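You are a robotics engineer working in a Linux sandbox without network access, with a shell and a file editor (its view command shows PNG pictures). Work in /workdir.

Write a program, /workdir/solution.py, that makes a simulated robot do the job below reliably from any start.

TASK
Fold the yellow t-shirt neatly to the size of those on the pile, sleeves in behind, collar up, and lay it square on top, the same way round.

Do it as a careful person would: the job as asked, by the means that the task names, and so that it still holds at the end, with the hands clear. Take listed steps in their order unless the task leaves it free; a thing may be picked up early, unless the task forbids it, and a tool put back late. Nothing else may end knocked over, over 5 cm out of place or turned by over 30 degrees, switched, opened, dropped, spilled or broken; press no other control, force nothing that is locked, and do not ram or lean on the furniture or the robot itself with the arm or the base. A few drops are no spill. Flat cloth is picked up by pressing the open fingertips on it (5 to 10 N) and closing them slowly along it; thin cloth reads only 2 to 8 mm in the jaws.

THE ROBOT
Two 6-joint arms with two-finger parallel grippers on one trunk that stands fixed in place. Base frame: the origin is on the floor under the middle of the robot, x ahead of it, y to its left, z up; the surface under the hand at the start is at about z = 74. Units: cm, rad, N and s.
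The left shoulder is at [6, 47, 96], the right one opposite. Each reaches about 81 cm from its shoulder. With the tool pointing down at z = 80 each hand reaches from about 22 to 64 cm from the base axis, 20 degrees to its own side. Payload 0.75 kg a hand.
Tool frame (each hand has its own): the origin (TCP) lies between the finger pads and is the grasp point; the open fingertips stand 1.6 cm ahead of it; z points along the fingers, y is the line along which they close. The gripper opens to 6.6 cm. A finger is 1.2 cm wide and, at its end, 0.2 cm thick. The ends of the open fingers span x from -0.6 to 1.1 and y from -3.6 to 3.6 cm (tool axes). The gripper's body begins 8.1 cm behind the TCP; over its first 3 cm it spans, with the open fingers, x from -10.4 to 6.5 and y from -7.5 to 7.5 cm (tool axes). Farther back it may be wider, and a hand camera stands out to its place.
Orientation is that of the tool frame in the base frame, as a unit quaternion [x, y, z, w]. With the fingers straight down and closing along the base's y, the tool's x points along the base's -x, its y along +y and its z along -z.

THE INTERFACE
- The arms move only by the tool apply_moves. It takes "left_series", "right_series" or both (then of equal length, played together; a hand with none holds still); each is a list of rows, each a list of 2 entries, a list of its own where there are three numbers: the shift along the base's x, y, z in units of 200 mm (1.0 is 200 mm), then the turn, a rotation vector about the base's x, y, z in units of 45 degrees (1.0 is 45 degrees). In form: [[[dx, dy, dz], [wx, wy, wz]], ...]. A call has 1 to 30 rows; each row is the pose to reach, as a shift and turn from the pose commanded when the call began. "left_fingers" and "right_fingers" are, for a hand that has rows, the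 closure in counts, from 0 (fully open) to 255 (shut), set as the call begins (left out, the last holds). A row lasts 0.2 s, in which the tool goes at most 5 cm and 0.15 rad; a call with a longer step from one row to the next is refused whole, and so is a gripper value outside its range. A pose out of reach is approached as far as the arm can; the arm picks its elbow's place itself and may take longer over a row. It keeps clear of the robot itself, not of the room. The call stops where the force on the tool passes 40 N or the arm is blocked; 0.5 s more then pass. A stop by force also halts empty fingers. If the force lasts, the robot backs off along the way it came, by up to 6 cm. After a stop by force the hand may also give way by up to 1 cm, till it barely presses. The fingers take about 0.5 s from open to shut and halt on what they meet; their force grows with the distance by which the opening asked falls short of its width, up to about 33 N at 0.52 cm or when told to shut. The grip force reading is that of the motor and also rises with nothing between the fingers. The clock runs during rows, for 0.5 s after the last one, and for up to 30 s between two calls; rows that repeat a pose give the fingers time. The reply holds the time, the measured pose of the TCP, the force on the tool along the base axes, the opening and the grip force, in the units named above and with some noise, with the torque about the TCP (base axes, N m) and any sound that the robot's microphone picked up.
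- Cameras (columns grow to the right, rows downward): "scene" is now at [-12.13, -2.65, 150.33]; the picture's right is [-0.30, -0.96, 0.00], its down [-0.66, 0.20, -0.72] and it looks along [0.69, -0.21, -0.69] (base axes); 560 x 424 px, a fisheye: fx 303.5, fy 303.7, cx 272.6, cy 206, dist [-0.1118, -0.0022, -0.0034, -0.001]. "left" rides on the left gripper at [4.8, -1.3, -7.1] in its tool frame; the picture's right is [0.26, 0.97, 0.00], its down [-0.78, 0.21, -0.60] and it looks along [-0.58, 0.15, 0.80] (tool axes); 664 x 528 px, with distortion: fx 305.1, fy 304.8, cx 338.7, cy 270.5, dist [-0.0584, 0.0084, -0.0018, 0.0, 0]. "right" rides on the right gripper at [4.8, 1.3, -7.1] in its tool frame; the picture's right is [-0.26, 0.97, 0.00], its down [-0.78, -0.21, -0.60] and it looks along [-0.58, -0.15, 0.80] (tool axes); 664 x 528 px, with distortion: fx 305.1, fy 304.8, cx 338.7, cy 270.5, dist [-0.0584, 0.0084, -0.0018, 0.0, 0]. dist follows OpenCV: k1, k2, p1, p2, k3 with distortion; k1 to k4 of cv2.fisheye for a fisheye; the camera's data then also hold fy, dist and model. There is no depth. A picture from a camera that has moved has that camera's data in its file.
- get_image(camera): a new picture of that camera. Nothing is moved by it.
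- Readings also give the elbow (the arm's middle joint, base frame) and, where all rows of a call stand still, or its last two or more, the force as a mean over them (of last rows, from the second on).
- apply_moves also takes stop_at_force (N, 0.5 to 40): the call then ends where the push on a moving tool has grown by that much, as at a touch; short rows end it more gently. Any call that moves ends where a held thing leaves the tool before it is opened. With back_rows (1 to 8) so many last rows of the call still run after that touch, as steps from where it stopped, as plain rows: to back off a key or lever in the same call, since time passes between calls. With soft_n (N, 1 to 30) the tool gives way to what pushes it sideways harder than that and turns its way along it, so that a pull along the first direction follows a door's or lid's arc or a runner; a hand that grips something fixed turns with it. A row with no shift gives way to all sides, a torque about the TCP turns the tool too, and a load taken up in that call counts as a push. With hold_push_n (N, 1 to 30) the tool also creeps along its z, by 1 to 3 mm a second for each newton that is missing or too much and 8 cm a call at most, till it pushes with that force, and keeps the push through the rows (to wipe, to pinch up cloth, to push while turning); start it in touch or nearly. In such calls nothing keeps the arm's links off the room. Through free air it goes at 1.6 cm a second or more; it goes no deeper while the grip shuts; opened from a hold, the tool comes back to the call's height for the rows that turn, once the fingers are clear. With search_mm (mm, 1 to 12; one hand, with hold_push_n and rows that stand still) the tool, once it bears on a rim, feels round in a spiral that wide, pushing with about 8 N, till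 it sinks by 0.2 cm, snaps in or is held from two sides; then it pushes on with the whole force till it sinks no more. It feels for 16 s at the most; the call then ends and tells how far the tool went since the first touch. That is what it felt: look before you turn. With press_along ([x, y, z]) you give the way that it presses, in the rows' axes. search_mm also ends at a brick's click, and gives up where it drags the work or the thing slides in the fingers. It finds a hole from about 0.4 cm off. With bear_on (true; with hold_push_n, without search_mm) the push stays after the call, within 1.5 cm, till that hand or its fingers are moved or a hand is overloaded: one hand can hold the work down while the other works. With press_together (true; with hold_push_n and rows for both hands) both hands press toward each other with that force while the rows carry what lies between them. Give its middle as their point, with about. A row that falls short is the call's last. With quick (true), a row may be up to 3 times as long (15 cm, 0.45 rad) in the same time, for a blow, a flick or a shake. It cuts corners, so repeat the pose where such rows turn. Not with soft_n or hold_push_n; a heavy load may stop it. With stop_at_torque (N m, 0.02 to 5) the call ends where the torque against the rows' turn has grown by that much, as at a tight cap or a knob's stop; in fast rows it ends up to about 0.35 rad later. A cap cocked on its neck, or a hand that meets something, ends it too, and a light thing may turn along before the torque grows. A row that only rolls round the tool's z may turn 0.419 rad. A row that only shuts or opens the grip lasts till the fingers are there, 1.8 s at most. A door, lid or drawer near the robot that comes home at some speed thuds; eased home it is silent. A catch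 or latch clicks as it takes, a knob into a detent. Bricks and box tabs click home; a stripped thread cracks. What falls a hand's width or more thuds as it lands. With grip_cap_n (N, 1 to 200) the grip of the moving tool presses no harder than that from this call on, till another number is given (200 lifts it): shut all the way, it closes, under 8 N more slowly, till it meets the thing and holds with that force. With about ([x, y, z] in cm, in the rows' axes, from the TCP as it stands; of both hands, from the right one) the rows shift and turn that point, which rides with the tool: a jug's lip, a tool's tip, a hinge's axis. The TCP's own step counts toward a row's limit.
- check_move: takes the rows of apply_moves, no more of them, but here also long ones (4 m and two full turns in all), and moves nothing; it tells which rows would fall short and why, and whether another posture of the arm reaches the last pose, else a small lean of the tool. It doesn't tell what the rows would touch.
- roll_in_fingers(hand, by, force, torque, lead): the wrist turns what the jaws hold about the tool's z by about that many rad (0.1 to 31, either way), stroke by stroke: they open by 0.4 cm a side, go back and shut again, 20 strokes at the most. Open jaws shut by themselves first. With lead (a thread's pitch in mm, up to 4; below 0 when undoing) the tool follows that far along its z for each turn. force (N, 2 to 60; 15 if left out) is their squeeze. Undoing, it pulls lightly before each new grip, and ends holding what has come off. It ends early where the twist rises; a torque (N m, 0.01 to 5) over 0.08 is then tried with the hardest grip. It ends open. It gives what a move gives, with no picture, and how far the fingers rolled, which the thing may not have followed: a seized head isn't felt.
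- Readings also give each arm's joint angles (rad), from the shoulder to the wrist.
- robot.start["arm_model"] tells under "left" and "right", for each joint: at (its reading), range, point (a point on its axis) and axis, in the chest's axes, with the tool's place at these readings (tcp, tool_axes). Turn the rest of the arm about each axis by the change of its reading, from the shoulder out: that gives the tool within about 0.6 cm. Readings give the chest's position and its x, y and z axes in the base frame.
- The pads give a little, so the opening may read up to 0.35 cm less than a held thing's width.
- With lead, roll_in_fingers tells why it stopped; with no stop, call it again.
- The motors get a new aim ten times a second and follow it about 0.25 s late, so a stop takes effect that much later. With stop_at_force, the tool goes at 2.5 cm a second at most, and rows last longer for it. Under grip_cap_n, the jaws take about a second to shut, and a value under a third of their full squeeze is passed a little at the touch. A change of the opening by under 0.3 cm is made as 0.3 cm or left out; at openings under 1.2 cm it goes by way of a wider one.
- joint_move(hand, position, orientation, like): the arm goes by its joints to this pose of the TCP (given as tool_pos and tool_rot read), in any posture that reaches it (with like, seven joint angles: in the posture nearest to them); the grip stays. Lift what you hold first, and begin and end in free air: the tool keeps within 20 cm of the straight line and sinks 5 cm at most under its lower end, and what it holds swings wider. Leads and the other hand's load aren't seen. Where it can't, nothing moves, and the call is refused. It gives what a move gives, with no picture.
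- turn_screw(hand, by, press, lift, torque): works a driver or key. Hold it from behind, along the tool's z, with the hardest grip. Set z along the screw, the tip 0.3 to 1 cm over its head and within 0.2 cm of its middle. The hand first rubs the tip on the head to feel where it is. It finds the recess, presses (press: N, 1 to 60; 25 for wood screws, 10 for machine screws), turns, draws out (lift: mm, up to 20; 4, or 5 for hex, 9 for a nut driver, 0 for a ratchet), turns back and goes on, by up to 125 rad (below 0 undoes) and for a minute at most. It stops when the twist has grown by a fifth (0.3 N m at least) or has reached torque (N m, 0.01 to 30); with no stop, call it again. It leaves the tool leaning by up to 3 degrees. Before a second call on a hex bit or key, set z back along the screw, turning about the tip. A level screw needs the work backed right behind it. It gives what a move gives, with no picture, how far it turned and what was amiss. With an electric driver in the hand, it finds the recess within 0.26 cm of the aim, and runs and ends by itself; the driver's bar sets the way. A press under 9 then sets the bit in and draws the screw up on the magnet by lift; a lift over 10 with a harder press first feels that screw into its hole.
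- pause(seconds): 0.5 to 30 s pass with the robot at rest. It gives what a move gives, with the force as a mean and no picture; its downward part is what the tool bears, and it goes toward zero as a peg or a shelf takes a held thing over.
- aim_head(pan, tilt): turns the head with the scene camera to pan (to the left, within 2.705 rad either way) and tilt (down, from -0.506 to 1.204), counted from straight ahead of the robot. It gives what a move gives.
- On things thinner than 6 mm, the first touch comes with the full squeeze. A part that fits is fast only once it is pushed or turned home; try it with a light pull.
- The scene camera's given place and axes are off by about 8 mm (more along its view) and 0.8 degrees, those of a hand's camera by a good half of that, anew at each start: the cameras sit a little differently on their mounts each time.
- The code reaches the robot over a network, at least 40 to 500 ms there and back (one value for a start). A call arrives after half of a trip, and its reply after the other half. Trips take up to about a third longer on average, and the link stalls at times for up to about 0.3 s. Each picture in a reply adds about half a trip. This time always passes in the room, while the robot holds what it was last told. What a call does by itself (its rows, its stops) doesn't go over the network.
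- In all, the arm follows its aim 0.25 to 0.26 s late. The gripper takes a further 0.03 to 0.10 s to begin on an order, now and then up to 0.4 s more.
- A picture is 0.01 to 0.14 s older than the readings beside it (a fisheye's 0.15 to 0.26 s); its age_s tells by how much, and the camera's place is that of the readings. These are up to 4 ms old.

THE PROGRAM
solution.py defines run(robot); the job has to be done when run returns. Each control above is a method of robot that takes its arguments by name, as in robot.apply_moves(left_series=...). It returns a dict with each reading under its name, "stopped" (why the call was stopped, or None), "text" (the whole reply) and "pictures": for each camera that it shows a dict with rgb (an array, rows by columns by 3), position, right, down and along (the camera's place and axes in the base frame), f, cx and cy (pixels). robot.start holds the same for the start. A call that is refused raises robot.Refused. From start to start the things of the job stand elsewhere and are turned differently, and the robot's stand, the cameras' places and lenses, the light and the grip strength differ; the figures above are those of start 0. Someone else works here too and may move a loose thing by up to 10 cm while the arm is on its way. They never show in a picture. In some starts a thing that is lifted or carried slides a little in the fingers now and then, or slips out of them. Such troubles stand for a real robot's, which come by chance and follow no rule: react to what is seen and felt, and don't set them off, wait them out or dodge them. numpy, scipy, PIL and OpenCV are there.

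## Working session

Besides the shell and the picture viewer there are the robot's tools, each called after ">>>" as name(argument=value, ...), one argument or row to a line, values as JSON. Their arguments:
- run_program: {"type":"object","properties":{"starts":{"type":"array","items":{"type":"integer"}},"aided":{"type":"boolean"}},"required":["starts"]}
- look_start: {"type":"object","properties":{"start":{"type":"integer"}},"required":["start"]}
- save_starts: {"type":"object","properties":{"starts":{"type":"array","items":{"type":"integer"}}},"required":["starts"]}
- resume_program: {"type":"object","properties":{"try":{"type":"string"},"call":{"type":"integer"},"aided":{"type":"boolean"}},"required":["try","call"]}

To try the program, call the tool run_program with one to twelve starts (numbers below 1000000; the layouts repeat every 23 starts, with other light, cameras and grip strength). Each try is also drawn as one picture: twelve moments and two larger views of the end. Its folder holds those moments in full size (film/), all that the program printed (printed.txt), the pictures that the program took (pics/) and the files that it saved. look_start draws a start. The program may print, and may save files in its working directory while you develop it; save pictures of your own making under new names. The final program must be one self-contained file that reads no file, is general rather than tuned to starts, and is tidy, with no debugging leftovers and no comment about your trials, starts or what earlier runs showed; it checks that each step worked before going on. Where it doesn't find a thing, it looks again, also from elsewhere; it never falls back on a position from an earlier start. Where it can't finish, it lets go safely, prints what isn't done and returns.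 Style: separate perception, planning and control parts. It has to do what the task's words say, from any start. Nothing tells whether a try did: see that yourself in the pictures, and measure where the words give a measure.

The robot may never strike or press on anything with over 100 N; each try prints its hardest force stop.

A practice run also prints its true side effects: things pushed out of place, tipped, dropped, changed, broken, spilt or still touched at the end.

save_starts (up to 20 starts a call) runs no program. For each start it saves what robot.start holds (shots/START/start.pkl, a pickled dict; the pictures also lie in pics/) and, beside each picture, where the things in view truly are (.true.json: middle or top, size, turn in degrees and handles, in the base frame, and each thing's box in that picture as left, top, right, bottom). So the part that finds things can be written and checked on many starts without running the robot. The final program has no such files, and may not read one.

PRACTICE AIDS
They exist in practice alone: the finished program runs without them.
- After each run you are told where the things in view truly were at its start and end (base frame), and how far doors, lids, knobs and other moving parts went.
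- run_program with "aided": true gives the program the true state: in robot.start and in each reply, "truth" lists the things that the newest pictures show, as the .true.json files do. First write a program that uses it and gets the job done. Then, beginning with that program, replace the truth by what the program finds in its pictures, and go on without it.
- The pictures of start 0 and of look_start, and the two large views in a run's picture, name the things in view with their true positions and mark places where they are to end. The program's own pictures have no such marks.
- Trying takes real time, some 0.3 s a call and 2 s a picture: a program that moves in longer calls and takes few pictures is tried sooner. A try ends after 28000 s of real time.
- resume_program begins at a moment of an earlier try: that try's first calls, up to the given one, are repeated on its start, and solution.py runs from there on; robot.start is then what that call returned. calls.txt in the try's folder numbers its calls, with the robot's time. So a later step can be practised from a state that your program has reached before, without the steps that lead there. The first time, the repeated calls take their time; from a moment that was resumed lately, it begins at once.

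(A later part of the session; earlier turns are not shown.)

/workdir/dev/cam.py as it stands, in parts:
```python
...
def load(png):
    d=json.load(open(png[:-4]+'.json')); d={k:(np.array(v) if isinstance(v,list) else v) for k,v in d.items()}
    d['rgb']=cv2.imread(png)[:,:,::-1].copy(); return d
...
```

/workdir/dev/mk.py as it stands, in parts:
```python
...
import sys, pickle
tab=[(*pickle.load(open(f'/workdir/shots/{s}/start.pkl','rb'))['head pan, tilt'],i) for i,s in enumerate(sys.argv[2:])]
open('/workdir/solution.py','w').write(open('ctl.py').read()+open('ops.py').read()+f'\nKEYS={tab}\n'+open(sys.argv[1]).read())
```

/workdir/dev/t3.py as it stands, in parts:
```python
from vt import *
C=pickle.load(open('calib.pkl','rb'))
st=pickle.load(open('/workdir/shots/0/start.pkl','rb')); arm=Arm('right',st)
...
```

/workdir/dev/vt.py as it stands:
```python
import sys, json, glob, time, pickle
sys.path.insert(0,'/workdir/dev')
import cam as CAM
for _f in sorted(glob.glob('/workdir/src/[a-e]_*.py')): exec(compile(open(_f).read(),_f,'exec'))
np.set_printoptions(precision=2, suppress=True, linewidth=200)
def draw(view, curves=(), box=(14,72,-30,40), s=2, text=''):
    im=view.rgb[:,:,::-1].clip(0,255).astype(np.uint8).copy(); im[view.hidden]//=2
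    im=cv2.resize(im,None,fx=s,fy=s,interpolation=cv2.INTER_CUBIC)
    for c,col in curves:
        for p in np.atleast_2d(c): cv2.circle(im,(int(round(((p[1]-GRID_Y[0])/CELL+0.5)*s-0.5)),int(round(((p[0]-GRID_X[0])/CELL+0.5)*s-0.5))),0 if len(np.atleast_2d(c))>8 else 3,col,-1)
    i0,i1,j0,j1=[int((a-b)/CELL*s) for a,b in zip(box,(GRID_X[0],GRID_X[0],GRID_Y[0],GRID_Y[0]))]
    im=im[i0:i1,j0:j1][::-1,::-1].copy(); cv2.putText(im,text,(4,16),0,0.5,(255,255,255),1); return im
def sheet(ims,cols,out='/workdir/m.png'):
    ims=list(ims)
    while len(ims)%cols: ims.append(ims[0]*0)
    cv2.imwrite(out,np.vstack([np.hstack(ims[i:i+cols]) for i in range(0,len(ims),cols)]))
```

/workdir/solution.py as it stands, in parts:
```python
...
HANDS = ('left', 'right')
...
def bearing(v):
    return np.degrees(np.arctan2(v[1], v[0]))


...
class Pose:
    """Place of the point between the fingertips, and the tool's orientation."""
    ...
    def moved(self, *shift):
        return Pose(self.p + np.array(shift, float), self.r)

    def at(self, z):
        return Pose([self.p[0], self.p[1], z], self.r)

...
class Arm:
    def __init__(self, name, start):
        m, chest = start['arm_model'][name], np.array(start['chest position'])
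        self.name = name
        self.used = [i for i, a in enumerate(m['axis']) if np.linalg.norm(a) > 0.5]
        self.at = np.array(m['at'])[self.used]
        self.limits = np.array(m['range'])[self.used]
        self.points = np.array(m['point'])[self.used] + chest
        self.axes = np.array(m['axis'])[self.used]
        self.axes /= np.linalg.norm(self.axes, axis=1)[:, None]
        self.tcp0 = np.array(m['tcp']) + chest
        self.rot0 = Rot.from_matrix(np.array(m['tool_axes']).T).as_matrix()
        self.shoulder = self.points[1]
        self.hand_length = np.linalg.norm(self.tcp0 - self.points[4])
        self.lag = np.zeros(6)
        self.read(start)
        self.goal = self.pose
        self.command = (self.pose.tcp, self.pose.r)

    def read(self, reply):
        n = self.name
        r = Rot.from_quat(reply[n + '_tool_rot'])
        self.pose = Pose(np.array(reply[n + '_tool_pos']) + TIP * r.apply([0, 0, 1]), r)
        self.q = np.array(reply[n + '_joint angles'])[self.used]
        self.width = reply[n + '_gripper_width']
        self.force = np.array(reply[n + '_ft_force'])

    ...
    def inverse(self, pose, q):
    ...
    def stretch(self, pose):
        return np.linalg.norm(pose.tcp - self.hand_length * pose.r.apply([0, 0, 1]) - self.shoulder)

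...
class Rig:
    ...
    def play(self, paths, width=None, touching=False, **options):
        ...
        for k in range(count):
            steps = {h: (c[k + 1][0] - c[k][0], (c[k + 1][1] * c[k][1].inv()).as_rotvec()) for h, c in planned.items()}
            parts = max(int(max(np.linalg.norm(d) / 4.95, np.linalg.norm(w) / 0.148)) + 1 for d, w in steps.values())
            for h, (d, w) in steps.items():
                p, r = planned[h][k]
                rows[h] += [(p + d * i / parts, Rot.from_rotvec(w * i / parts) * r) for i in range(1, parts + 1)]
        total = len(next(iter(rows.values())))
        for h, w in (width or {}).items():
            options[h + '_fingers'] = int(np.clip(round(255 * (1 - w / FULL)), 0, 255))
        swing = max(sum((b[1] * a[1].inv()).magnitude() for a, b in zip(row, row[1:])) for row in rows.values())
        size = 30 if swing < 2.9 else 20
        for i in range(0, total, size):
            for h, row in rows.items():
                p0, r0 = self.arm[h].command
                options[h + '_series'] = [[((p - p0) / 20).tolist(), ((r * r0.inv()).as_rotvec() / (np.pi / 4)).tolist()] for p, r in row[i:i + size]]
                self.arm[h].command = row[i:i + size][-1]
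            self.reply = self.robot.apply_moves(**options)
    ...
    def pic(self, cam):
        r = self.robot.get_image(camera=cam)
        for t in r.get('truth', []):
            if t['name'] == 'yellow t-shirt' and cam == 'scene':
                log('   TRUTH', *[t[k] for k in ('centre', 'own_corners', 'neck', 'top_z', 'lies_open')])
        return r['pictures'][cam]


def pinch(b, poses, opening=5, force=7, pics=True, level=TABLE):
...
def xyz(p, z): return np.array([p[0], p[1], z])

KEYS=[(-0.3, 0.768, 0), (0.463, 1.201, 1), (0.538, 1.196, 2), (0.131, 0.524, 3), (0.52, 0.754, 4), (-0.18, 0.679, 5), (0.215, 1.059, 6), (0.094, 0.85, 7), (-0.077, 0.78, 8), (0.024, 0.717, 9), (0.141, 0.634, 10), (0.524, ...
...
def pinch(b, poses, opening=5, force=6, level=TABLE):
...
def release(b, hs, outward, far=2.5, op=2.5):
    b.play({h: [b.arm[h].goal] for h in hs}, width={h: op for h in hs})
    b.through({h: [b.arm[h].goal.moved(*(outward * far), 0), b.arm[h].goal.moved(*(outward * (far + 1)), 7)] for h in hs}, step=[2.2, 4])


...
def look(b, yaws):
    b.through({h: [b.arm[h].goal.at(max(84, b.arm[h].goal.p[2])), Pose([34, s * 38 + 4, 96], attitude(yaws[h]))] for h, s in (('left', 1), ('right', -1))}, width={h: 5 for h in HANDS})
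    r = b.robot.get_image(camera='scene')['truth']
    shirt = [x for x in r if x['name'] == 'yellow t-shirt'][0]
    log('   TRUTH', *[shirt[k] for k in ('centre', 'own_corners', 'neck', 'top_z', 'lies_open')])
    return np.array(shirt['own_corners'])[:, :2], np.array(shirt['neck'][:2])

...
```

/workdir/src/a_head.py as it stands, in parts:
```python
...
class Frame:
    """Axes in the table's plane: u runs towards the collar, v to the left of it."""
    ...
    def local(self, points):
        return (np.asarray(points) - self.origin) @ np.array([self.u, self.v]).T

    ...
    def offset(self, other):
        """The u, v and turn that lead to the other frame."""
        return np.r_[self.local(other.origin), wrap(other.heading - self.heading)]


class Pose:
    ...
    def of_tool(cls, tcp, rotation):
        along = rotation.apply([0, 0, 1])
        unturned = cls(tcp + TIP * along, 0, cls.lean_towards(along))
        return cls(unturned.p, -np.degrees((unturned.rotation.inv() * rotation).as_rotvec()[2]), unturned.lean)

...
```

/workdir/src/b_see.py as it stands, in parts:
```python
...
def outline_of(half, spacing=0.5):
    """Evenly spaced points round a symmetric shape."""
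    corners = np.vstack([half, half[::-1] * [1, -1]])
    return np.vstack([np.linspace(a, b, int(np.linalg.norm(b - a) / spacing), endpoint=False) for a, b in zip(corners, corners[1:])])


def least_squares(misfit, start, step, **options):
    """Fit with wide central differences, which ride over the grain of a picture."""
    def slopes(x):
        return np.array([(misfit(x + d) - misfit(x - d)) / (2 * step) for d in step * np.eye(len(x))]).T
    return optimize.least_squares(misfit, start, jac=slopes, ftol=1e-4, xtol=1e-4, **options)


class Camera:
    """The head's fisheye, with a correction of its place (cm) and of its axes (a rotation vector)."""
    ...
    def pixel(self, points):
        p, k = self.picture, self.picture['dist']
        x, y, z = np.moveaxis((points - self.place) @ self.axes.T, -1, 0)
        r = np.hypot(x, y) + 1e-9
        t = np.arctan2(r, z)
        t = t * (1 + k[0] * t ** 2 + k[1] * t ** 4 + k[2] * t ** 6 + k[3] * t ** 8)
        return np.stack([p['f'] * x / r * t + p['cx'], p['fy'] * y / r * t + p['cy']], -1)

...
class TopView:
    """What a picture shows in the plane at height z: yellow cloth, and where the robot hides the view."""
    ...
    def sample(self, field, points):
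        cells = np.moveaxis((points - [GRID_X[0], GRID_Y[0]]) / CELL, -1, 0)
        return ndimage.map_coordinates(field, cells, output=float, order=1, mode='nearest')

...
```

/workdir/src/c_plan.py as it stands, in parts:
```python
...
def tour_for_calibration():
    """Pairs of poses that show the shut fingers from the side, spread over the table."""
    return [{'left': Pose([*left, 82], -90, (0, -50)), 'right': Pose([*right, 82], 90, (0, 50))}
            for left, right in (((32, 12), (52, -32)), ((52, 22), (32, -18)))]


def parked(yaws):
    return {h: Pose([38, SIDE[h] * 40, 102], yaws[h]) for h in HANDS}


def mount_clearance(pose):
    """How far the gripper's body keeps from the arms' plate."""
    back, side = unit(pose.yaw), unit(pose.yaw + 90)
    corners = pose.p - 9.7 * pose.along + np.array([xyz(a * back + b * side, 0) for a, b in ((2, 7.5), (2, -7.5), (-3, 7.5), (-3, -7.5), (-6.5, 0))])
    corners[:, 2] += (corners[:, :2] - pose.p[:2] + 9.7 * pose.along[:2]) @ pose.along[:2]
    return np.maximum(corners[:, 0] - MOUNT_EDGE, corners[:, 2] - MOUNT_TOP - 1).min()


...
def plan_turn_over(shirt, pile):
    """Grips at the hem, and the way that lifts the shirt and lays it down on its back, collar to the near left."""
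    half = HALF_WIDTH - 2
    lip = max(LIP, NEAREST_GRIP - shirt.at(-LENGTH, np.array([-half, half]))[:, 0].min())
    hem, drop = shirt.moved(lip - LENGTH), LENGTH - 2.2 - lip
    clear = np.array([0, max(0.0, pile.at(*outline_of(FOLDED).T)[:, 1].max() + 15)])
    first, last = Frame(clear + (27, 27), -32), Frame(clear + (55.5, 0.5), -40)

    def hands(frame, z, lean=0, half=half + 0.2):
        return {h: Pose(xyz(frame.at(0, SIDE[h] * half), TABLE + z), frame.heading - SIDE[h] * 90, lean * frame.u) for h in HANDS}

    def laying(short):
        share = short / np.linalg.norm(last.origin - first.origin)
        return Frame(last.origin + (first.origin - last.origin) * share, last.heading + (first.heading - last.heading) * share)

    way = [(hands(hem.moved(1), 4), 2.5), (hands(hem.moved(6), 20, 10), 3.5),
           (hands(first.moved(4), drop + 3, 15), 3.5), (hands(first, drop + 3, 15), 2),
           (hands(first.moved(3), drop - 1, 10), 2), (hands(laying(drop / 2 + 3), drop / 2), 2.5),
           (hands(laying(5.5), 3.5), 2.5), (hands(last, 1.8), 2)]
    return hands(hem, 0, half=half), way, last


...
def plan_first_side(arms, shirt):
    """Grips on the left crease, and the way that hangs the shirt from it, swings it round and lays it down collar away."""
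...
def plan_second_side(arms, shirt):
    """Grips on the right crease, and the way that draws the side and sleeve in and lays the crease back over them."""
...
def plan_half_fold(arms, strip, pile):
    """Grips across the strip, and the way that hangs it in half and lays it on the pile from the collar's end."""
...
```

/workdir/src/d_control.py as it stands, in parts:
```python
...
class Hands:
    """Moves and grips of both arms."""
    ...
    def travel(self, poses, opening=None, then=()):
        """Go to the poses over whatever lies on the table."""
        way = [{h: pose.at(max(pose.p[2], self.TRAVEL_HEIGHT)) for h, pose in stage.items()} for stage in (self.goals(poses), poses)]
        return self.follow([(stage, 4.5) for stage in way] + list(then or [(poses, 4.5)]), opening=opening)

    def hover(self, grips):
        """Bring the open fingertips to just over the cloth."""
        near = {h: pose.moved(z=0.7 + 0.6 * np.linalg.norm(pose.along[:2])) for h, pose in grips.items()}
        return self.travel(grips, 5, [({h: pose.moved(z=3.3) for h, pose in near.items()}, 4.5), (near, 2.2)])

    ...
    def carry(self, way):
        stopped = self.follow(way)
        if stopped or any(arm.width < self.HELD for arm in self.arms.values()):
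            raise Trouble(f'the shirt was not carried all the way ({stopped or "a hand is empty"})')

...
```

```bash
cd /workdir/dev && cat > tail.py <<'EOF'


# ================= development only
import traceback
np.set_printoptions(precision=1, suppress=True, linewidth=200)
STATE = {'clock': 0, 'truth': None, 'pic': -1, 'calls': 0}
def log(*a):
    with open('log.txt', 'a') as f: print(f"[{STATE['clock']:.0f} c{STATE['calls']}]", *a, file=f)

class Proxy:
    def __init__(self, robot): self._r = robot; self.start = robot.start; self.Refused = robot.Refused
    def __getattr__(self, name):
        f = getattr(self._r, name)
        def call(**kw):
            r = f(**kw); STATE['calls'] += 1; STATE['clock'] = r.get('clock', STATE['clock'])
            if name == 'get_image' and r.get('truth'): STATE['truth'] = r['truth']
            return r
        return call

def true_things():
    t = STATE['truth'] or []
    shirt = [x for x in t if x['name'] == 'yellow t-shirt']
    slabs = sorted([x for x in t if x['name'] != 'yellow t-shirt' and 'shirt' in x['name']], key=lambda x: -x['centre'][2])
    return (shirt[0] if shirt else None), slabs

def fs(f): return f'({f.origin[0]:.1f},{f.origin[1]:.1f},{f.heading:.0f})'
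def wrapf(owner, name, after):
    f = owner[name] if isinstance(owner, dict) else getattr(owner, name)
    def g(*a, **k):
        r = f(*a, **k); after(r, *a, **k); return r
    if isinstance(owner, dict): owner[name] = g
    else: setattr(owner, name, g)

def state(hands):
    return ' | '.join(f"{h[0]} {a.pose.p} e{a.pose.p - a.goal.p} y{a.pose.yaw:.0f} l{np.hypot(*a.pose.lean):.0f} w{a.width}" for h, a in hands.arms.items())
def on_shirt(r, *a, **k):
    s, _ = true_things()
    log('shirt', fs(r), *(['neck err', r.moved(-0.7).local(s['neck'][:2]), 'top', s['top_z'], 'open', s['lies_open']] if s else []))
def on_pile(r, *a, **k):
    _, slabs = true_things()
    log('pile', fs(r), *[f"true {r.offset(Frame(s['centre'][:2], s['yaw'] + 90))}" for s in slabs])
G = globals()
wrapf(G, 'find_shirt', on_shirt); wrapf(G, 'find_pile', on_pile)
wrapf(G, 'side_edges', lambda r, *a: log('edges', r))
wrapf(G, 'plan_push', lambda p, *a: log('push', p and (p.way, round(p.length, 1), round(p.drift), round(p.bend * p.length), round(p.aside, 1)), {k: round(float(v), 1) for k, v in a[-1].items()}))
wrapf(Hands, 'play', lambda r, self, *a, **k: r and log('STOP', r[:200], state(self)))
wrapf(Hands, 'pinch', lambda r, self, *a: log('pinch', r, state(self)))
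wrapf(Hands, 'carry', lambda r, self, *a: log('laid', state(self)))
wrapf(TopView, 'new_cloth', lambda r, *a: log('new cloth', r))

def onplane(cam, uv, z):
    p = cam.picture; K = np.array([[p['f'], 0, p['cx']], [0, p['fy'], p['cy']], [0, 0, 1]])
    n = cv2.fisheye.undistortPoints(np.asarray(uv, float).reshape(-1, 1, 2), K, np.array(p['dist'], float)).reshape(-1, 2)
    d = np.c_[n, np.ones(len(n))] @ cam.axes
    return cam.place + d * ((z - cam.place[2]) / d[:, 2:])

def truth_correction(pic, t):
    cam0 = Camera(pic); v = TopView(cam0); sp = np.array([.8, .8, .8, .014, .014, .014])
    c = np.array(t['own_corners'])[:, :2]; tf = Frame((c[0] + c[1]) / 2, bearing(c[1] - c[0]) - 90).moved(LENGTH)
    o = outline_of(PATTERN); o = o[v.sample(v.hidden, tf.at(*o.T)) < 0.5]; o = o[tf.at(*o.T)[:, 0] > 25]
    P = np.c_[tf.at(*o.T), np.full(len(o), 74.55)]
    res = lambda x: np.r_[v.sample(v.depth, onplane(cam0, Camera(pic, x * sp).pixel(P), v.z)[:, :2]) / 0.8, x]
    x = np.zeros(6)
    for f in (3, 0.7): x = least_squares(res, x, 0.05, loss='soft_l1', f_scale=f).x
    return x * sp

def on_calibrated(r, job):
    if USE_TRUTH:
        pic = job.look(-90, 90).picture; s, _ = true_things()
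        if s:
            x = truth_correction(pic, s); P = np.array([[30, 10, 74.5], [55, 10, 74.5], [37, -17, 74.5], [45, -45, 74.5]])
            d = onplane(Camera(pic, job.correction), Camera(pic, x).pixel(P), 74.5) - P
            log('calibration error', d[:, :2].ravel(), 'raw', (onplane(Camera(pic), Camera(pic, x).pixel(P), 74.5) - P)[:, :2].ravel())
            np.save('corr_true.npy', x)
            if np.abs(d[:3]).max() > 1.0: job.correction = x; log('using the true one')
    np.save('corr.npy', job.correction)
wrapf(Job, 'calibrate', on_calibrated)
wrapf(G, 'fit_correction', lambda r, s: __import__('pickle').dump([(x[1], x[2]) for x in s], open('sightings.pkl', 'wb')))

def close_up(job):
    hands, p = job.hands, job.pile
    hands.travel({'right': Pose(xyz(p.at(-1), 99), p.heading, -15 * p.u)}, OPEN)
    job.robot.get_image(camera='right')
    s, slabs = true_things()

def run(robot):
    pan = robot.start['head pan, tilt']
    v = min(KEYS, key=lambda e: abs(e[0] - pan[0]) + abs(e[1] - pan[1]))[2]
    G.update(variant(v)); log('variant', v, variant(v))
    job = Job(Proxy(robot))
    try:
        job.do()
        s, slabs = true_things()
        if s:
            top = Frame(slabs[0]['centre'][:2], slabs[0]['yaw'] + 90)
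            log('END neck', top.local(s['neck'][:2]), 'centre', top.local(s['centre'][:2]), 'corners', top.local(np.array(s['own_corners'])[:, :2]).ravel(), {k: v for k, v in s.items() if k not in ('own_corners', 'name')})
        close_up(job)
    except Exception:
        log(traceback.format_exc()[-600:])
EOF
cat > mk2.py <<'EOF'
"""mk2.py variant.py start... : builds solution.py from src + development tail"""
import sys, pickle, glob
tab=[(*pickle.load(open(f'/workdir/shots/{s}/start.pkl','rb'))['head pan, tilt'],i) for i,s in enumerate(sys.argv[2:])]
src=''.join(open(f).read() for f in sorted(glob.glob('/workdir/src/[a-e]_*.py')))
open('/workdir/solution.py','w').write(src+open('/workdir/dev/tail.py').read()+f'\nKEYS={tab}\n'+open(sys.argv[1]).read())
print(len({t[:2] for t in tab}),'distinct keys')
EOF
cat > w1.py <<'EOF'
USE_TRUTH = True
def variant(v):
    c, h = ((9, 8.3), (9.5, 8.5), (8.5, 7.5), (9, 9))[v % 4]
    return dict(HALF_FOLD_GRIP=(3.8, 4.6, 5.6)[v // 4], CREASE_AT_COLLAR=c, CREASE_AT_HEM=h)
EOF
cat > dry.py <<'EOF'
"""dry run of all motions on an ideal robot; reports stretch, roll, joint limits, hand distances, time"""
from vt import *
C=pickle.load(open('calib.pkl','rb'))
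class Fake:
    def __init__(s,st):
        s.start=st; s.r={k:v for k,v in st.items() if k!='pictures'}; s.r['stopped']=None; s.arms={h:Arm(h,st) for h in HANDS}; s.t=0; s.worst={}
        s.lim={h:np.array(st['arm_model'][h]['range'])[s.arms[h].joints] for h in HANDS}
    def apply_moves(s,**k):
        n=0
        for h in HANDS:
            rows=k.get(h+'_series')
            if h+'_fingers' in k: s.r[h+'_gripper_width']=0.4 if k[h+'_fingers']==255 else 5
            if not rows: continue
            assert len(rows)<=30; n=len(rows)
            p0=np.array(s.r[h+'_tool_pos']); r0=Rot.from_quat(s.r[h+'_tool_rot']); a=s.arms[h]; pp,pr=p0,r0
            for d,w in rows:
                p=p0+20*np.array(d); r=Rot.from_rotvec(np.array(w)*np.pi/4)*r0
                assert np.linalg.norm(p-pp)<=5 and (r*pr.inv()).magnitude()<=.15; pp,pr=p,r
                pose=Pose.of_tool(p,r); a.angles=a.inverse(pose,a.angles)
                m=np.degrees(np.minimum(a.angles-s.lim[h][:,0],s.lim[h][:,1]-a.angles))
                for key,val in ((h[0]+'joint',(round(m.min()),int(m.argmin()))),(h[0]+'mount',(round(mount_clearance(pose),1),)),(h[0]+'reach',(round(60-a.stretch(pose),1),)),(h[0]+'lean',(-round(np.hypot(*pose.lean)),)),(h[0]+'q5',(round(abs(np.degrees(a.angles[4]))),))):
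                    s.worst[key]=min(s.worst.get(key,(99,)),val)
            s.r[h+'_tool_pos']=p; s.r[h+'_tool_rot']=r.as_quat(); q=np.zeros(7); q[a.joints]=a.angles; s.r[h+'_joint angles']=q
        s.t+=0.2*n+0.7; return s.r
    def rep(s,tag):
        print(f'  {tag} t={s.t:.0f} cpu={time.process_time()-s.c:.1f}',' '.join(f'{k}:{",".join(map(str,v))}' for k,v in s.worst.items())); s.worst={}; s.c=time.process_time()
Arm.FRICTION_LAG=np.zeros(6)
for s in map(int,sys.argv[1:]):
    f=Fake(pickle.load(open(f'/workdir/shots/{s}/start.pkl','rb'))); H=Hands(f); f.c=time.process_time(); print(s)
    T=C[s][1]; tp=max(T[1:],key=lambda t:t['centre'][2]); home=Frame(tp['centre'][:2],tp['yaw']+90)
    c=np.array(T[0]['own_corners'])[:,:2]; sh=Frame((c[0]+c[1])/2,bearing(c[1]-c[0])-90).moved(LENGTH)
    for p in tour_for_calibration(): H.travel(p,0)
    f.rep('calib')
    def fold(tag,yaws,plan):
        H.travel(parked(dict(zip(HANDS,yaws))),5); g,way,end=plan; H.hover(g); H.pinch(g); print('    grips',[(x.p[:2].round(1),round(x.yaw),x.lean.round()) for x in g.values()]); H.carry(way); H.release(end.u); f.rep(tag); return end
    e=fold('flip',(-90,90),plan_turn_over(sh,home))
    e=fold('A',(-40,140),plan_first_side(H.arms,e.moved(-32.7,0,180)))
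    s2=Frame(e.origin,10).moved(18.4,-8.7)
    fold('B',(10,10),plan_second_side(H.arms,s2))
    fold('half',(-80,-80),plan_half_fold(H.arms,s2,Frame((38,-18),-5)))
EOF
python dry.py 0 11
```

```text
0
  calib t=6 cpu=0.1 ljoint:30,1 lmount:7.0 lreach:4.5 llean:-50 lq5:35 rjoint:31,1 rmount:7.1 rreach:13.9 rlean:-50 rq5:44
    grips [(array([34.4,  2. ]), -90, array([0., 0.])), (array([ 34.4, -24. ]), 90, array([0., 0.]))]
  flip t=29 cpu=0.2 ljoint:3,1 lmount:9.5 lreach:1.1 llean:-50 lq5:39 rjoint:15,1 rmount:7.1 rreach:0.9 rlean:-50 rq5:37
    grips [(array([28.3, 11.6]), -40, array([ 6., -5.])), (array([50.2, -5.9]), 160, array([19., -7.]))]
  A t=58 cpu=0.3 ljoint:11,1 lmount:2.7 lreach:0.9 llean:-60 lq5:32 rjoint:2,1 rmount:-0.3 rreach:0.9 rlean:-39 rq5:38
    grips [(array([56.8,  6.2]), 10, array([37.,  7.])), (array([29.1,  2.1]), 10, array([8., 1.]))]
  B t=79 cpu=0.2 ljoint:1,1 lmount:19.4 lreach:1.2 llean:-39 lq5:44 rjoint:11,1 rmount:3.4 rreach:1.1 rlean:-39 rq5:38
    grips [(array([40.3, 17.2]), -80, array([  6., -34.])), (array([41.9,  8.1]), -80, array([-6., 34.]))]
  half t=102 cpu=0.2 ljoint:11,1 lmount:4.1 lreach:1.0 llean:-59 lq5:28 rjoint:7,1 rmount:2.1 rreach:1.0 rlean:-36 rq5:27
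11
  calib t=6 cpu=0.1 ljoint:30,1 lmount:7.1 lreach:11.5 llean:-50 lq5:38 rjoint:31,1 rmount:7.1 rreach:4.8 rlean:-50 rq5:44
    grips [(array([25.2, 27.7]), -92, array([ 0., -0.])), (array([24.2,  1.7]), 88, array([ 0., -0.]))]
  flip t=29 cpu=0.2 ljoint:3,1 lmount:0.3 lreach:1.1 llean:-50 lq5:27 rjoint:15,1 rmount:0.3 rreach:0.9 rlean:-50 rq5:44
    grips [(array([28.3, 11.6]), -40, array([ 6., -5.])), (array([50.2, -5.9]), 160, array([19., -7.]))]
  A t=57 cpu=0.3 ljoint:11,1 lmount:2.7 lreach:0.9 llean:-60 lq5:32 rjoint:2,1 rmount:-0.3 rreach:0.9 rlean:-39 rq5:38
    grips [(array([56.8,  6.2]), 10, array([37.,  7.])), (array([29.1,  2.1]), 10, array([8., 1.]))]
  B t=78 cpu=0.2 ljoint:1,1 lmount:19.4 lreach:1.2 llean:-39 lq5:44 rjoint:11,1 rmount:3.4 rreach:1.1 rlean:-39 rq5:38
    grips [(array([40.3, 17.2]), -80, array([  6., -34.])), (array([41.9,  8.1]), -80, array([-6., 34.]))]
  half t=102 cpu=0.2 ljoint:11,1 lmount:4.1 lreach:1.0 llean:-59 lq5:28 rjoint:7,1 rmount:2.1 rreach:1.1 rlean:-36 rq5:27
```

```bash
cd /workdir/dev && sed -i 's/first, last = Frame(clear + (27, 27), -32), Frame(clear + (55.5, 0.5), -40)/first, last = Frame(clear + (25.7, 25.5), -39), Frame(clear + (54, -1), -45)/' ../src/c_plan.py && python dry.py 0 | head -6 && python mk2.py w1.py 0 1 2 5 7 8 9 11 12 13 20 21 && python -c "exec(open('/workdir/solution.py').read())"
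```

```text
0
  calib t=6 cpu=0.1 ljoint:30,1 lmount:7.0 lreach:4.5 llean:-50 lq5:35 rjoint:31,1 rmount:7.1 rreach:13.9 rlean:-50 rq5:44
    grips [(array([34.4,  2. ]), -90, array([0., 0.])), (array([ 34.4, -24. ]), 90, array([0., 0.]))]
  flip t=29 cpu=0.2 ljoint:2,1 lmount:9.5 lreach:1.1 llean:-50 lq5:37 rjoint:19,4 rmount:7.1 rreach:0.9 rlean:-50 rq5:37
    grips [(array([27.8, 12.4]), -45, array([ 6., -6.])), (array([48.1, -6.9]), 145, array([10., -7.]))]
  A t=58 cpu=0.3 ljoint:10,1 lmount:2.1 lreach:0.9 llean:-60 lq5:31 rjoint:2,1 rmount:-0.3 rreach:0.9 rlean:-39 rq5:38
12 distinct keys
```

>>> run_program(
  starts=[0,1,2,5,7,8,9,11,12,13,20,21],
  aided=true,
)

```text
start 0: the program ran to its end; ended at 74 s after 28 calls; force stops 0; side effects: hw tee is still touched; picture: runs/019_start0/film.png
truly, at the start (base frame, cm): yellow t-shirt middle [50.6, -11.0, 74.2], its own corners (two of the hem, then the upper outer ends) [[30.1, -26.1, 74.2], [30.1, 4.1, 74.3], [60.7, 12.0, 74.3], [60.7, -34.0, 74.3]], the middle of its top edge [68.6, -11.0, 74.2], 100% lying open; folded yellow t-shirt middle [45.3, -44.9, 77.0], turned -90.0 degrees; folded yellow t-shirt middle [45.9, -45.5, 75.0], turned -93.0 degrees
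truly, at the end (base frame, cm): yellow t-shirt middle [42.2, 10.7, 74.6], its own corners (two of the hem, then the upper outer ends) [[28.8, 20.3, 74.5], [30.6, -3.3, 76.0], [54.2, -8.1, 74.3], [51.7, 13.9, 74.2]], the middle of its top edge [58.5, 15.6, 74.2], 72% lying open

start 1: the program ran to its end; ended at 302 s after 124 calls; force stops 0; side effects: hw pile was pushed out of place; picture: runs/019_start1/film.png
truly, at the start (base frame, cm): yellow t-shirt middle [40.6, -6.0, 74.2], its own corners (two of the hem, then the upper outer ends) [[20.1, -21.1, 74.2], [20.1, 9.1, 74.3], [50.7, 17.0, 74.3], [50.7, -29.0, 74.3]], the middle of its top edge [58.6, -6.0, 74.2], 100% lying open; folded yellow t-shirt middle [33.6, -38.9, 77.0], turned -92.0 degrees; folded yellow t-shirt middle [34.1, -39.6, 75.0], turned -95.0 degrees
truly, at the end (base frame, cm): yellow t-shirt middle [34.4, -30.3, 78.8], its own corners (two of the hem, then the upper outer ends) [[43.2, -26.0, 74.2], [32.9, -41.9, 78.4], [39.0, -28.8, 79.5], [44.2, -24.8, 76.1]], the middle of its top edge [43.5, -33.4, 78.0], 31% lying open; folded yellow t-shirt middle [33.4, -32.6, 77.0], turned -102.0 degrees; folded yellow t-shirt middle [33.8, -32.9, 75.0], turned -103.0 degrees

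start 2: the program ran to its end; ended at 62 s after 28 calls; force stops 0; side effects: hw tee is still touched; picture: runs/019_start2/film.png
truly, at the start (base frame, cm): yellow t-shirt middle [50.6, 9.0, 74.2], its own corners (two of the hem, then the upper outer ends) [[30.1, -6.1, 74.2], [30.1, 24.1, 74.3], [60.7, 32.0, 74.3], [60.7, -14.0, 74.3]], the middle of its top edge [68.6, 9.0, 74.2], 100% lying open; folded yellow t-shirt middle [44.1, -27.0, 77.0], turned -72.0 degrees; folded yellow t-shirt middle [44.8, -27.1, 75.0], turned -74.0 degrees
truly, at the end (base frame, cm): yellow t-shirt middle [41.5, 12.5, 74.7], its own corners (two of the hem, then the upper outer ends) [[28.7, 22.4, 75.6], [29.5, -1.3, 76.2], [54.2, -5.1, 74.3], [51.0, 12.4, 74.1]], the middle of its top edge [57.2, 19.0, 74.2], 67% lying open

start 5: the program ran to its end; ended at 70 s after 28 calls; force stops 0; side effects: hw tee is still touched; picture: runs/019_start5/film.png
truly, at the start (base frame, cm): yellow t-shirt middle [45.6, 9.0, 74.2], its own corners (two of the hem, then the upper outer ends) [[25.1, -6.1, 74.2], [25.1, 24.1, 74.3], [55.7, 32.0, 74.3], [55.7, -14.0, 74.3]], the middle of its top edge [63.6, 9.0, 74.2], 100% lying open; folded yellow t-shirt middle [39.4, -26.5, 77.0], turned -60.0 degrees; folded yellow t-shirt middle [40.1, -26.8, 75.0], turned -63.0 degrees
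truly, at the end (base frame, cm): yellow t-shirt middle [42.4, 12.0, 74.7], its own corners (two of the hem, then the upper outer ends) [[27.9, 19.8, 76.2], [33.3, -1.3, 76.8], [54.7, -5.6, 74.3], [50.0, 14.7, 74.1]], the middle of its top edge [58.5, 18.2, 74.2], 67% lying open

start 7: the program ran to its end; ended at 84 s after 37 calls; force stops 0; side effects: hw tee is still touched; picture: runs/019_start7/film.png
truly, at the start (base frame, cm): yellow t-shirt middle [40.6, -1.0, 74.2], its own corners (two of the hem, then the upper outer ends) [[20.1, -16.1, 74.2], [20.1, 14.1, 74.3], [50.7, 22.0, 74.3], [50.7, -24.0, 74.3]], the middle of its top edge [58.6, -1.0, 74.2], 100% lying open; folded yellow t-shirt middle [28.9, -31.0, 77.0], turned -90.0 degrees; folded yellow t-shirt middle [29.5, -31.7, 75.0], turned -93.0 degrees
truly, at the end (base frame, cm): yellow t-shirt middle [41.5, 11.4, 74.6], its own corners (two of the hem, then the upper outer ends) [[25.0, 19.3, 74.1], [29.3, -2.2, 76.8], [54.1, -6.7, 74.3], [50.9, 12.7, 74.1]], the middle of its top edge [57.9, 17.2, 74.2], 71% lying open

start 8: the program ran to its end; ended at 62 s after 28 calls; force stops 0; side effects: hw tee is still touched; picture: runs/019_start8/film.png
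truly, at the start (base frame, cm): yellow t-shirt middle [50.5, 13.2, 74.2], its own corners (two of the hem, then the upper outer ends) [[30.0, -1.9, 74.2], [29.9, 28.2, 74.2], [60.5, 36.3, 74.3], [60.7, -9.8, 74.3]], the middle of its top edge [68.5, 13.3, 74.2], 100% lying open; folded yellow t-shirt middle [49.7, -25.7, 77.0], turned -83.0 degrees; folded yellow t-shirt middle [50.4, -26.0, 75.0], turned -86.0 degrees
truly, at the end (base frame, cm): yellow t-shirt middle [42.8, 11.5, 74.6], its own corners (two of the hem, then the upper outer ends) [[28.3, 20.2, 75.3], [35.4, -2.8, 75.8], [56.7, -5.4, 74.3], [51.8, 12.1, 74.1]], the middle of its top edge [58.2, 18.7, 74.4], 67% lying open

start 9: the program ran to its end; ended at 309 s after 127 calls; force stops 0; side effects: none; picture: runs/019_start9/film.png
truly, at the start (base frame, cm): yellow t-shirt middle [45.6, 4.0, 74.2], its own corners (two of the hem, then the upper outer ends) [[25.1, -11.1, 74.2], [25.1, 19.1, 74.3], [55.7, 27.0, 74.3], [55.7, -19.0, 74.3]], the middle of its top edge [63.6, 4.0, 74.2], 100% lying open; folded yellow t-shirt middle [39.4, -30.7, 77.0], turned -120.0 degrees; folded yellow t-shirt middle [39.0, -31.4, 75.0], turned -122.0 degrees
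truly, at the end (base frame, cm): yellow t-shirt middle [38.3, -29.6, 79.6], its own corners (two of the hem, then the upper outer ends) [[46.4, -24.4, 77.8], [40.5, -38.0, 79.6], [43.6, -30.6, 80.8], [41.5, -32.3, 79.0]], the middle of its top edge [46.7, -34.5, 78.2], 30% lying open; folded yellow t-shirt middle [38.0, -30.1, 77.0], turned -123.0 degrees; folded yellow t-shirt middle [37.6, -30.0, 75.0], turned -124.0 degrees

start 11: the program ran to its end; ended at 63 s after 35 calls; force stops 0; side effects: hw tee is still touched; picture: runs/019_start11/film.png
truly, at the start (base frame, cm): yellow t-shirt middle [40.0, 14.1, 74.2], its own corners (two of the hem, then the upper outer ends) [[18.9, -0.1, 74.2], [20.1, 29.9, 74.3], [51.0, 36.7, 74.3], [49.2, -9.3, 74.3]], the middle of its top edge [58.0, 13.4, 74.2], 100% lying open; folded yellow t-shirt middle [31.2, -26.0, 77.0], turned -78.0 degrees; folded yellow t-shirt middle [31.9, -26.2, 75.0], turned -81.0 degrees
truly, at the end (base frame, cm): yellow t-shirt middle [39.5, 14.4, 74.2], its own corners (two of the hem, then the upper outer ends) [[18.6, 0.1, 74.2], [20.3, 30.0, 74.2], [49.9, 37.2, 74.2], [49.1, -8.8, 74.3]], the middle of its top edge [57.4, 14.1, 74.2], 100% lying open; folded yellow t-shirt middle [31.2, -26.0, 77.0], turned -78.0 degrees

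start 12: the program ran to its end; ended at 64 s after 28 calls; force stops 0; side effects: hw tee is still touched; picture: runs/019_start12/film.png
truly, at the start (base frame, cm): yellow t-shirt middle [45.6, -11.0, 74.2], its own corners (two of the hem, then the upper outer ends) [[25.1, -26.1, 74.2], [25.1, 4.1, 74.3], [55.7, 12.0, 74.3], [55.7, -34.0, 74.3]], the middle of its top edge [63.6, -11.0, 74.2], 100% lying open; folded yellow t-shirt middle [35.1, -45.9, 77.0], turned -90.0 degrees; folded yellow t-shirt middle [35.7, -46.5, 75.0], turned -93.0 degrees
truly, at the end (base frame, cm): yellow t-shirt middle [41.9, 11.1, 74.6], its own corners (two of the hem, then the upper outer ends) [[26.9, 19.5, 74.2], [29.9, -3.0, 76.0], [55.3, -7.0, 74.4], [51.1, 13.8, 74.1]], the middle of its top edge [58.1, 17.0, 74.2], 71% lying open

start 13: the program ran to its end; ended at 40 s after 21 calls; force stops 0; side effects: hw tee is still touched; picture: runs/019_start13/film.png
truly, at the start (base frame, cm): yellow t-shirt middle [40.6, 9.0, 74.2], its own corners (two of the hem, then the upper outer ends) [[20.1, -6.1, 74.2], [20.1, 24.1, 74.3], [50.7, 32.0, 74.3], [50.7, -14.0, 74.3]], the middle of its top edge [58.6, 9.0, 74.2], 100% lying open; folded yellow t-shirt middle [39.4, -27.5, 77.0], turned -100.0 degrees; folded yellow t-shirt middle [39.7, -28.3, 75.0], turned -103.0 degrees
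truly, at the end (base frame, cm): yellow t-shirt middle [40.6, 9.0, 74.2], its own corners (two of the hem, then the upper outer ends) [[20.1, -6.1, 74.2], [20.1, 24.1, 74.3], [50.7, 32.0, 74.3], [50.7, -14.0, 74.3]], the middle of its top edge [58.6, 9.0, 74.2], 100% lying open; folded yellow t-shirt middle [39.4, -27.5, 77.0], turned -100.0 degrees; folded yellow t-shirt middle [39.7, -28.3, 75.0], turned -103.0 degrees

start 20: the program ran to its end; ended at 61 s after 28 calls; force stops 0; side effects: hw tee is still touched; picture: runs/019_start20/film.png
truly, at the start (base frame, cm): yellow t-shirt middle [45.6, -11.0, 74.2], its own corners (two of the hem, then the upper outer ends) [[25.1, -26.1, 74.2], [25.1, 4.1, 74.3], [55.7, 12.0, 74.3], [55.7, -34.0, 74.3]], the middle of its top edge [63.6, -11.0, 74.2], 100% lying open; folded yellow t-shirt middle [46.9, -47.7, 77.0], turned -92.0 degrees; folded yellow t-shirt middle [47.4, -48.4, 75.0], turned -94.0 degrees
truly, at the end (base frame, cm): yellow t-shirt middle [41.2, 12.3, 74.7], its own corners (two of the hem, then the upper outer ends) [[24.8, 21.5, 74.9], [31.4, -1.8, 75.9], [54.7, -5.1, 74.3], [47.0, 14.7, 74.1]], the middle of its top edge [57.4, 18.8, 74.2], 68% lying open

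start 21: the program ran to its end; ended at 60 s after 28 calls; force stops 0; side effects: hw tee is still touched; picture: runs/019_start21/film.png
truly, at the start (base frame, cm): yellow t-shirt middle [45.6, 4.0, 74.2], its own corners (two of the hem, then the upper outer ends) [[25.1, -11.1, 74.2], [25.1, 19.1, 74.3], [55.7, 27.0, 74.3], [55.7, -19.0, 74.3]], the middle of its top edge [63.6, 4.0, 74.2], 100% lying open; folded yellow t-shirt middle [35.4, -27.4, 77.0], turned -100.0 degrees; folded yellow t-shirt middle [35.7, -28.2, 75.0], turned -103.0 degrees
truly, at the end (base frame, cm): yellow t-shirt middle [43.4, 10.1, 74.8], its own corners (two of the hem, then the upper outer ends) [[30.1, 20.2, 77.3], [34.5, -4.5, 75.7], [57.2, -6.5, 74.5], [52.7, 13.6, 74.1]], the middle of its top edge [58.4, 17.4, 74.2], 67% lying open; folded yellow t-shirt middle [35.4, -27.4, 77.0], turned -100.0 degrees
```

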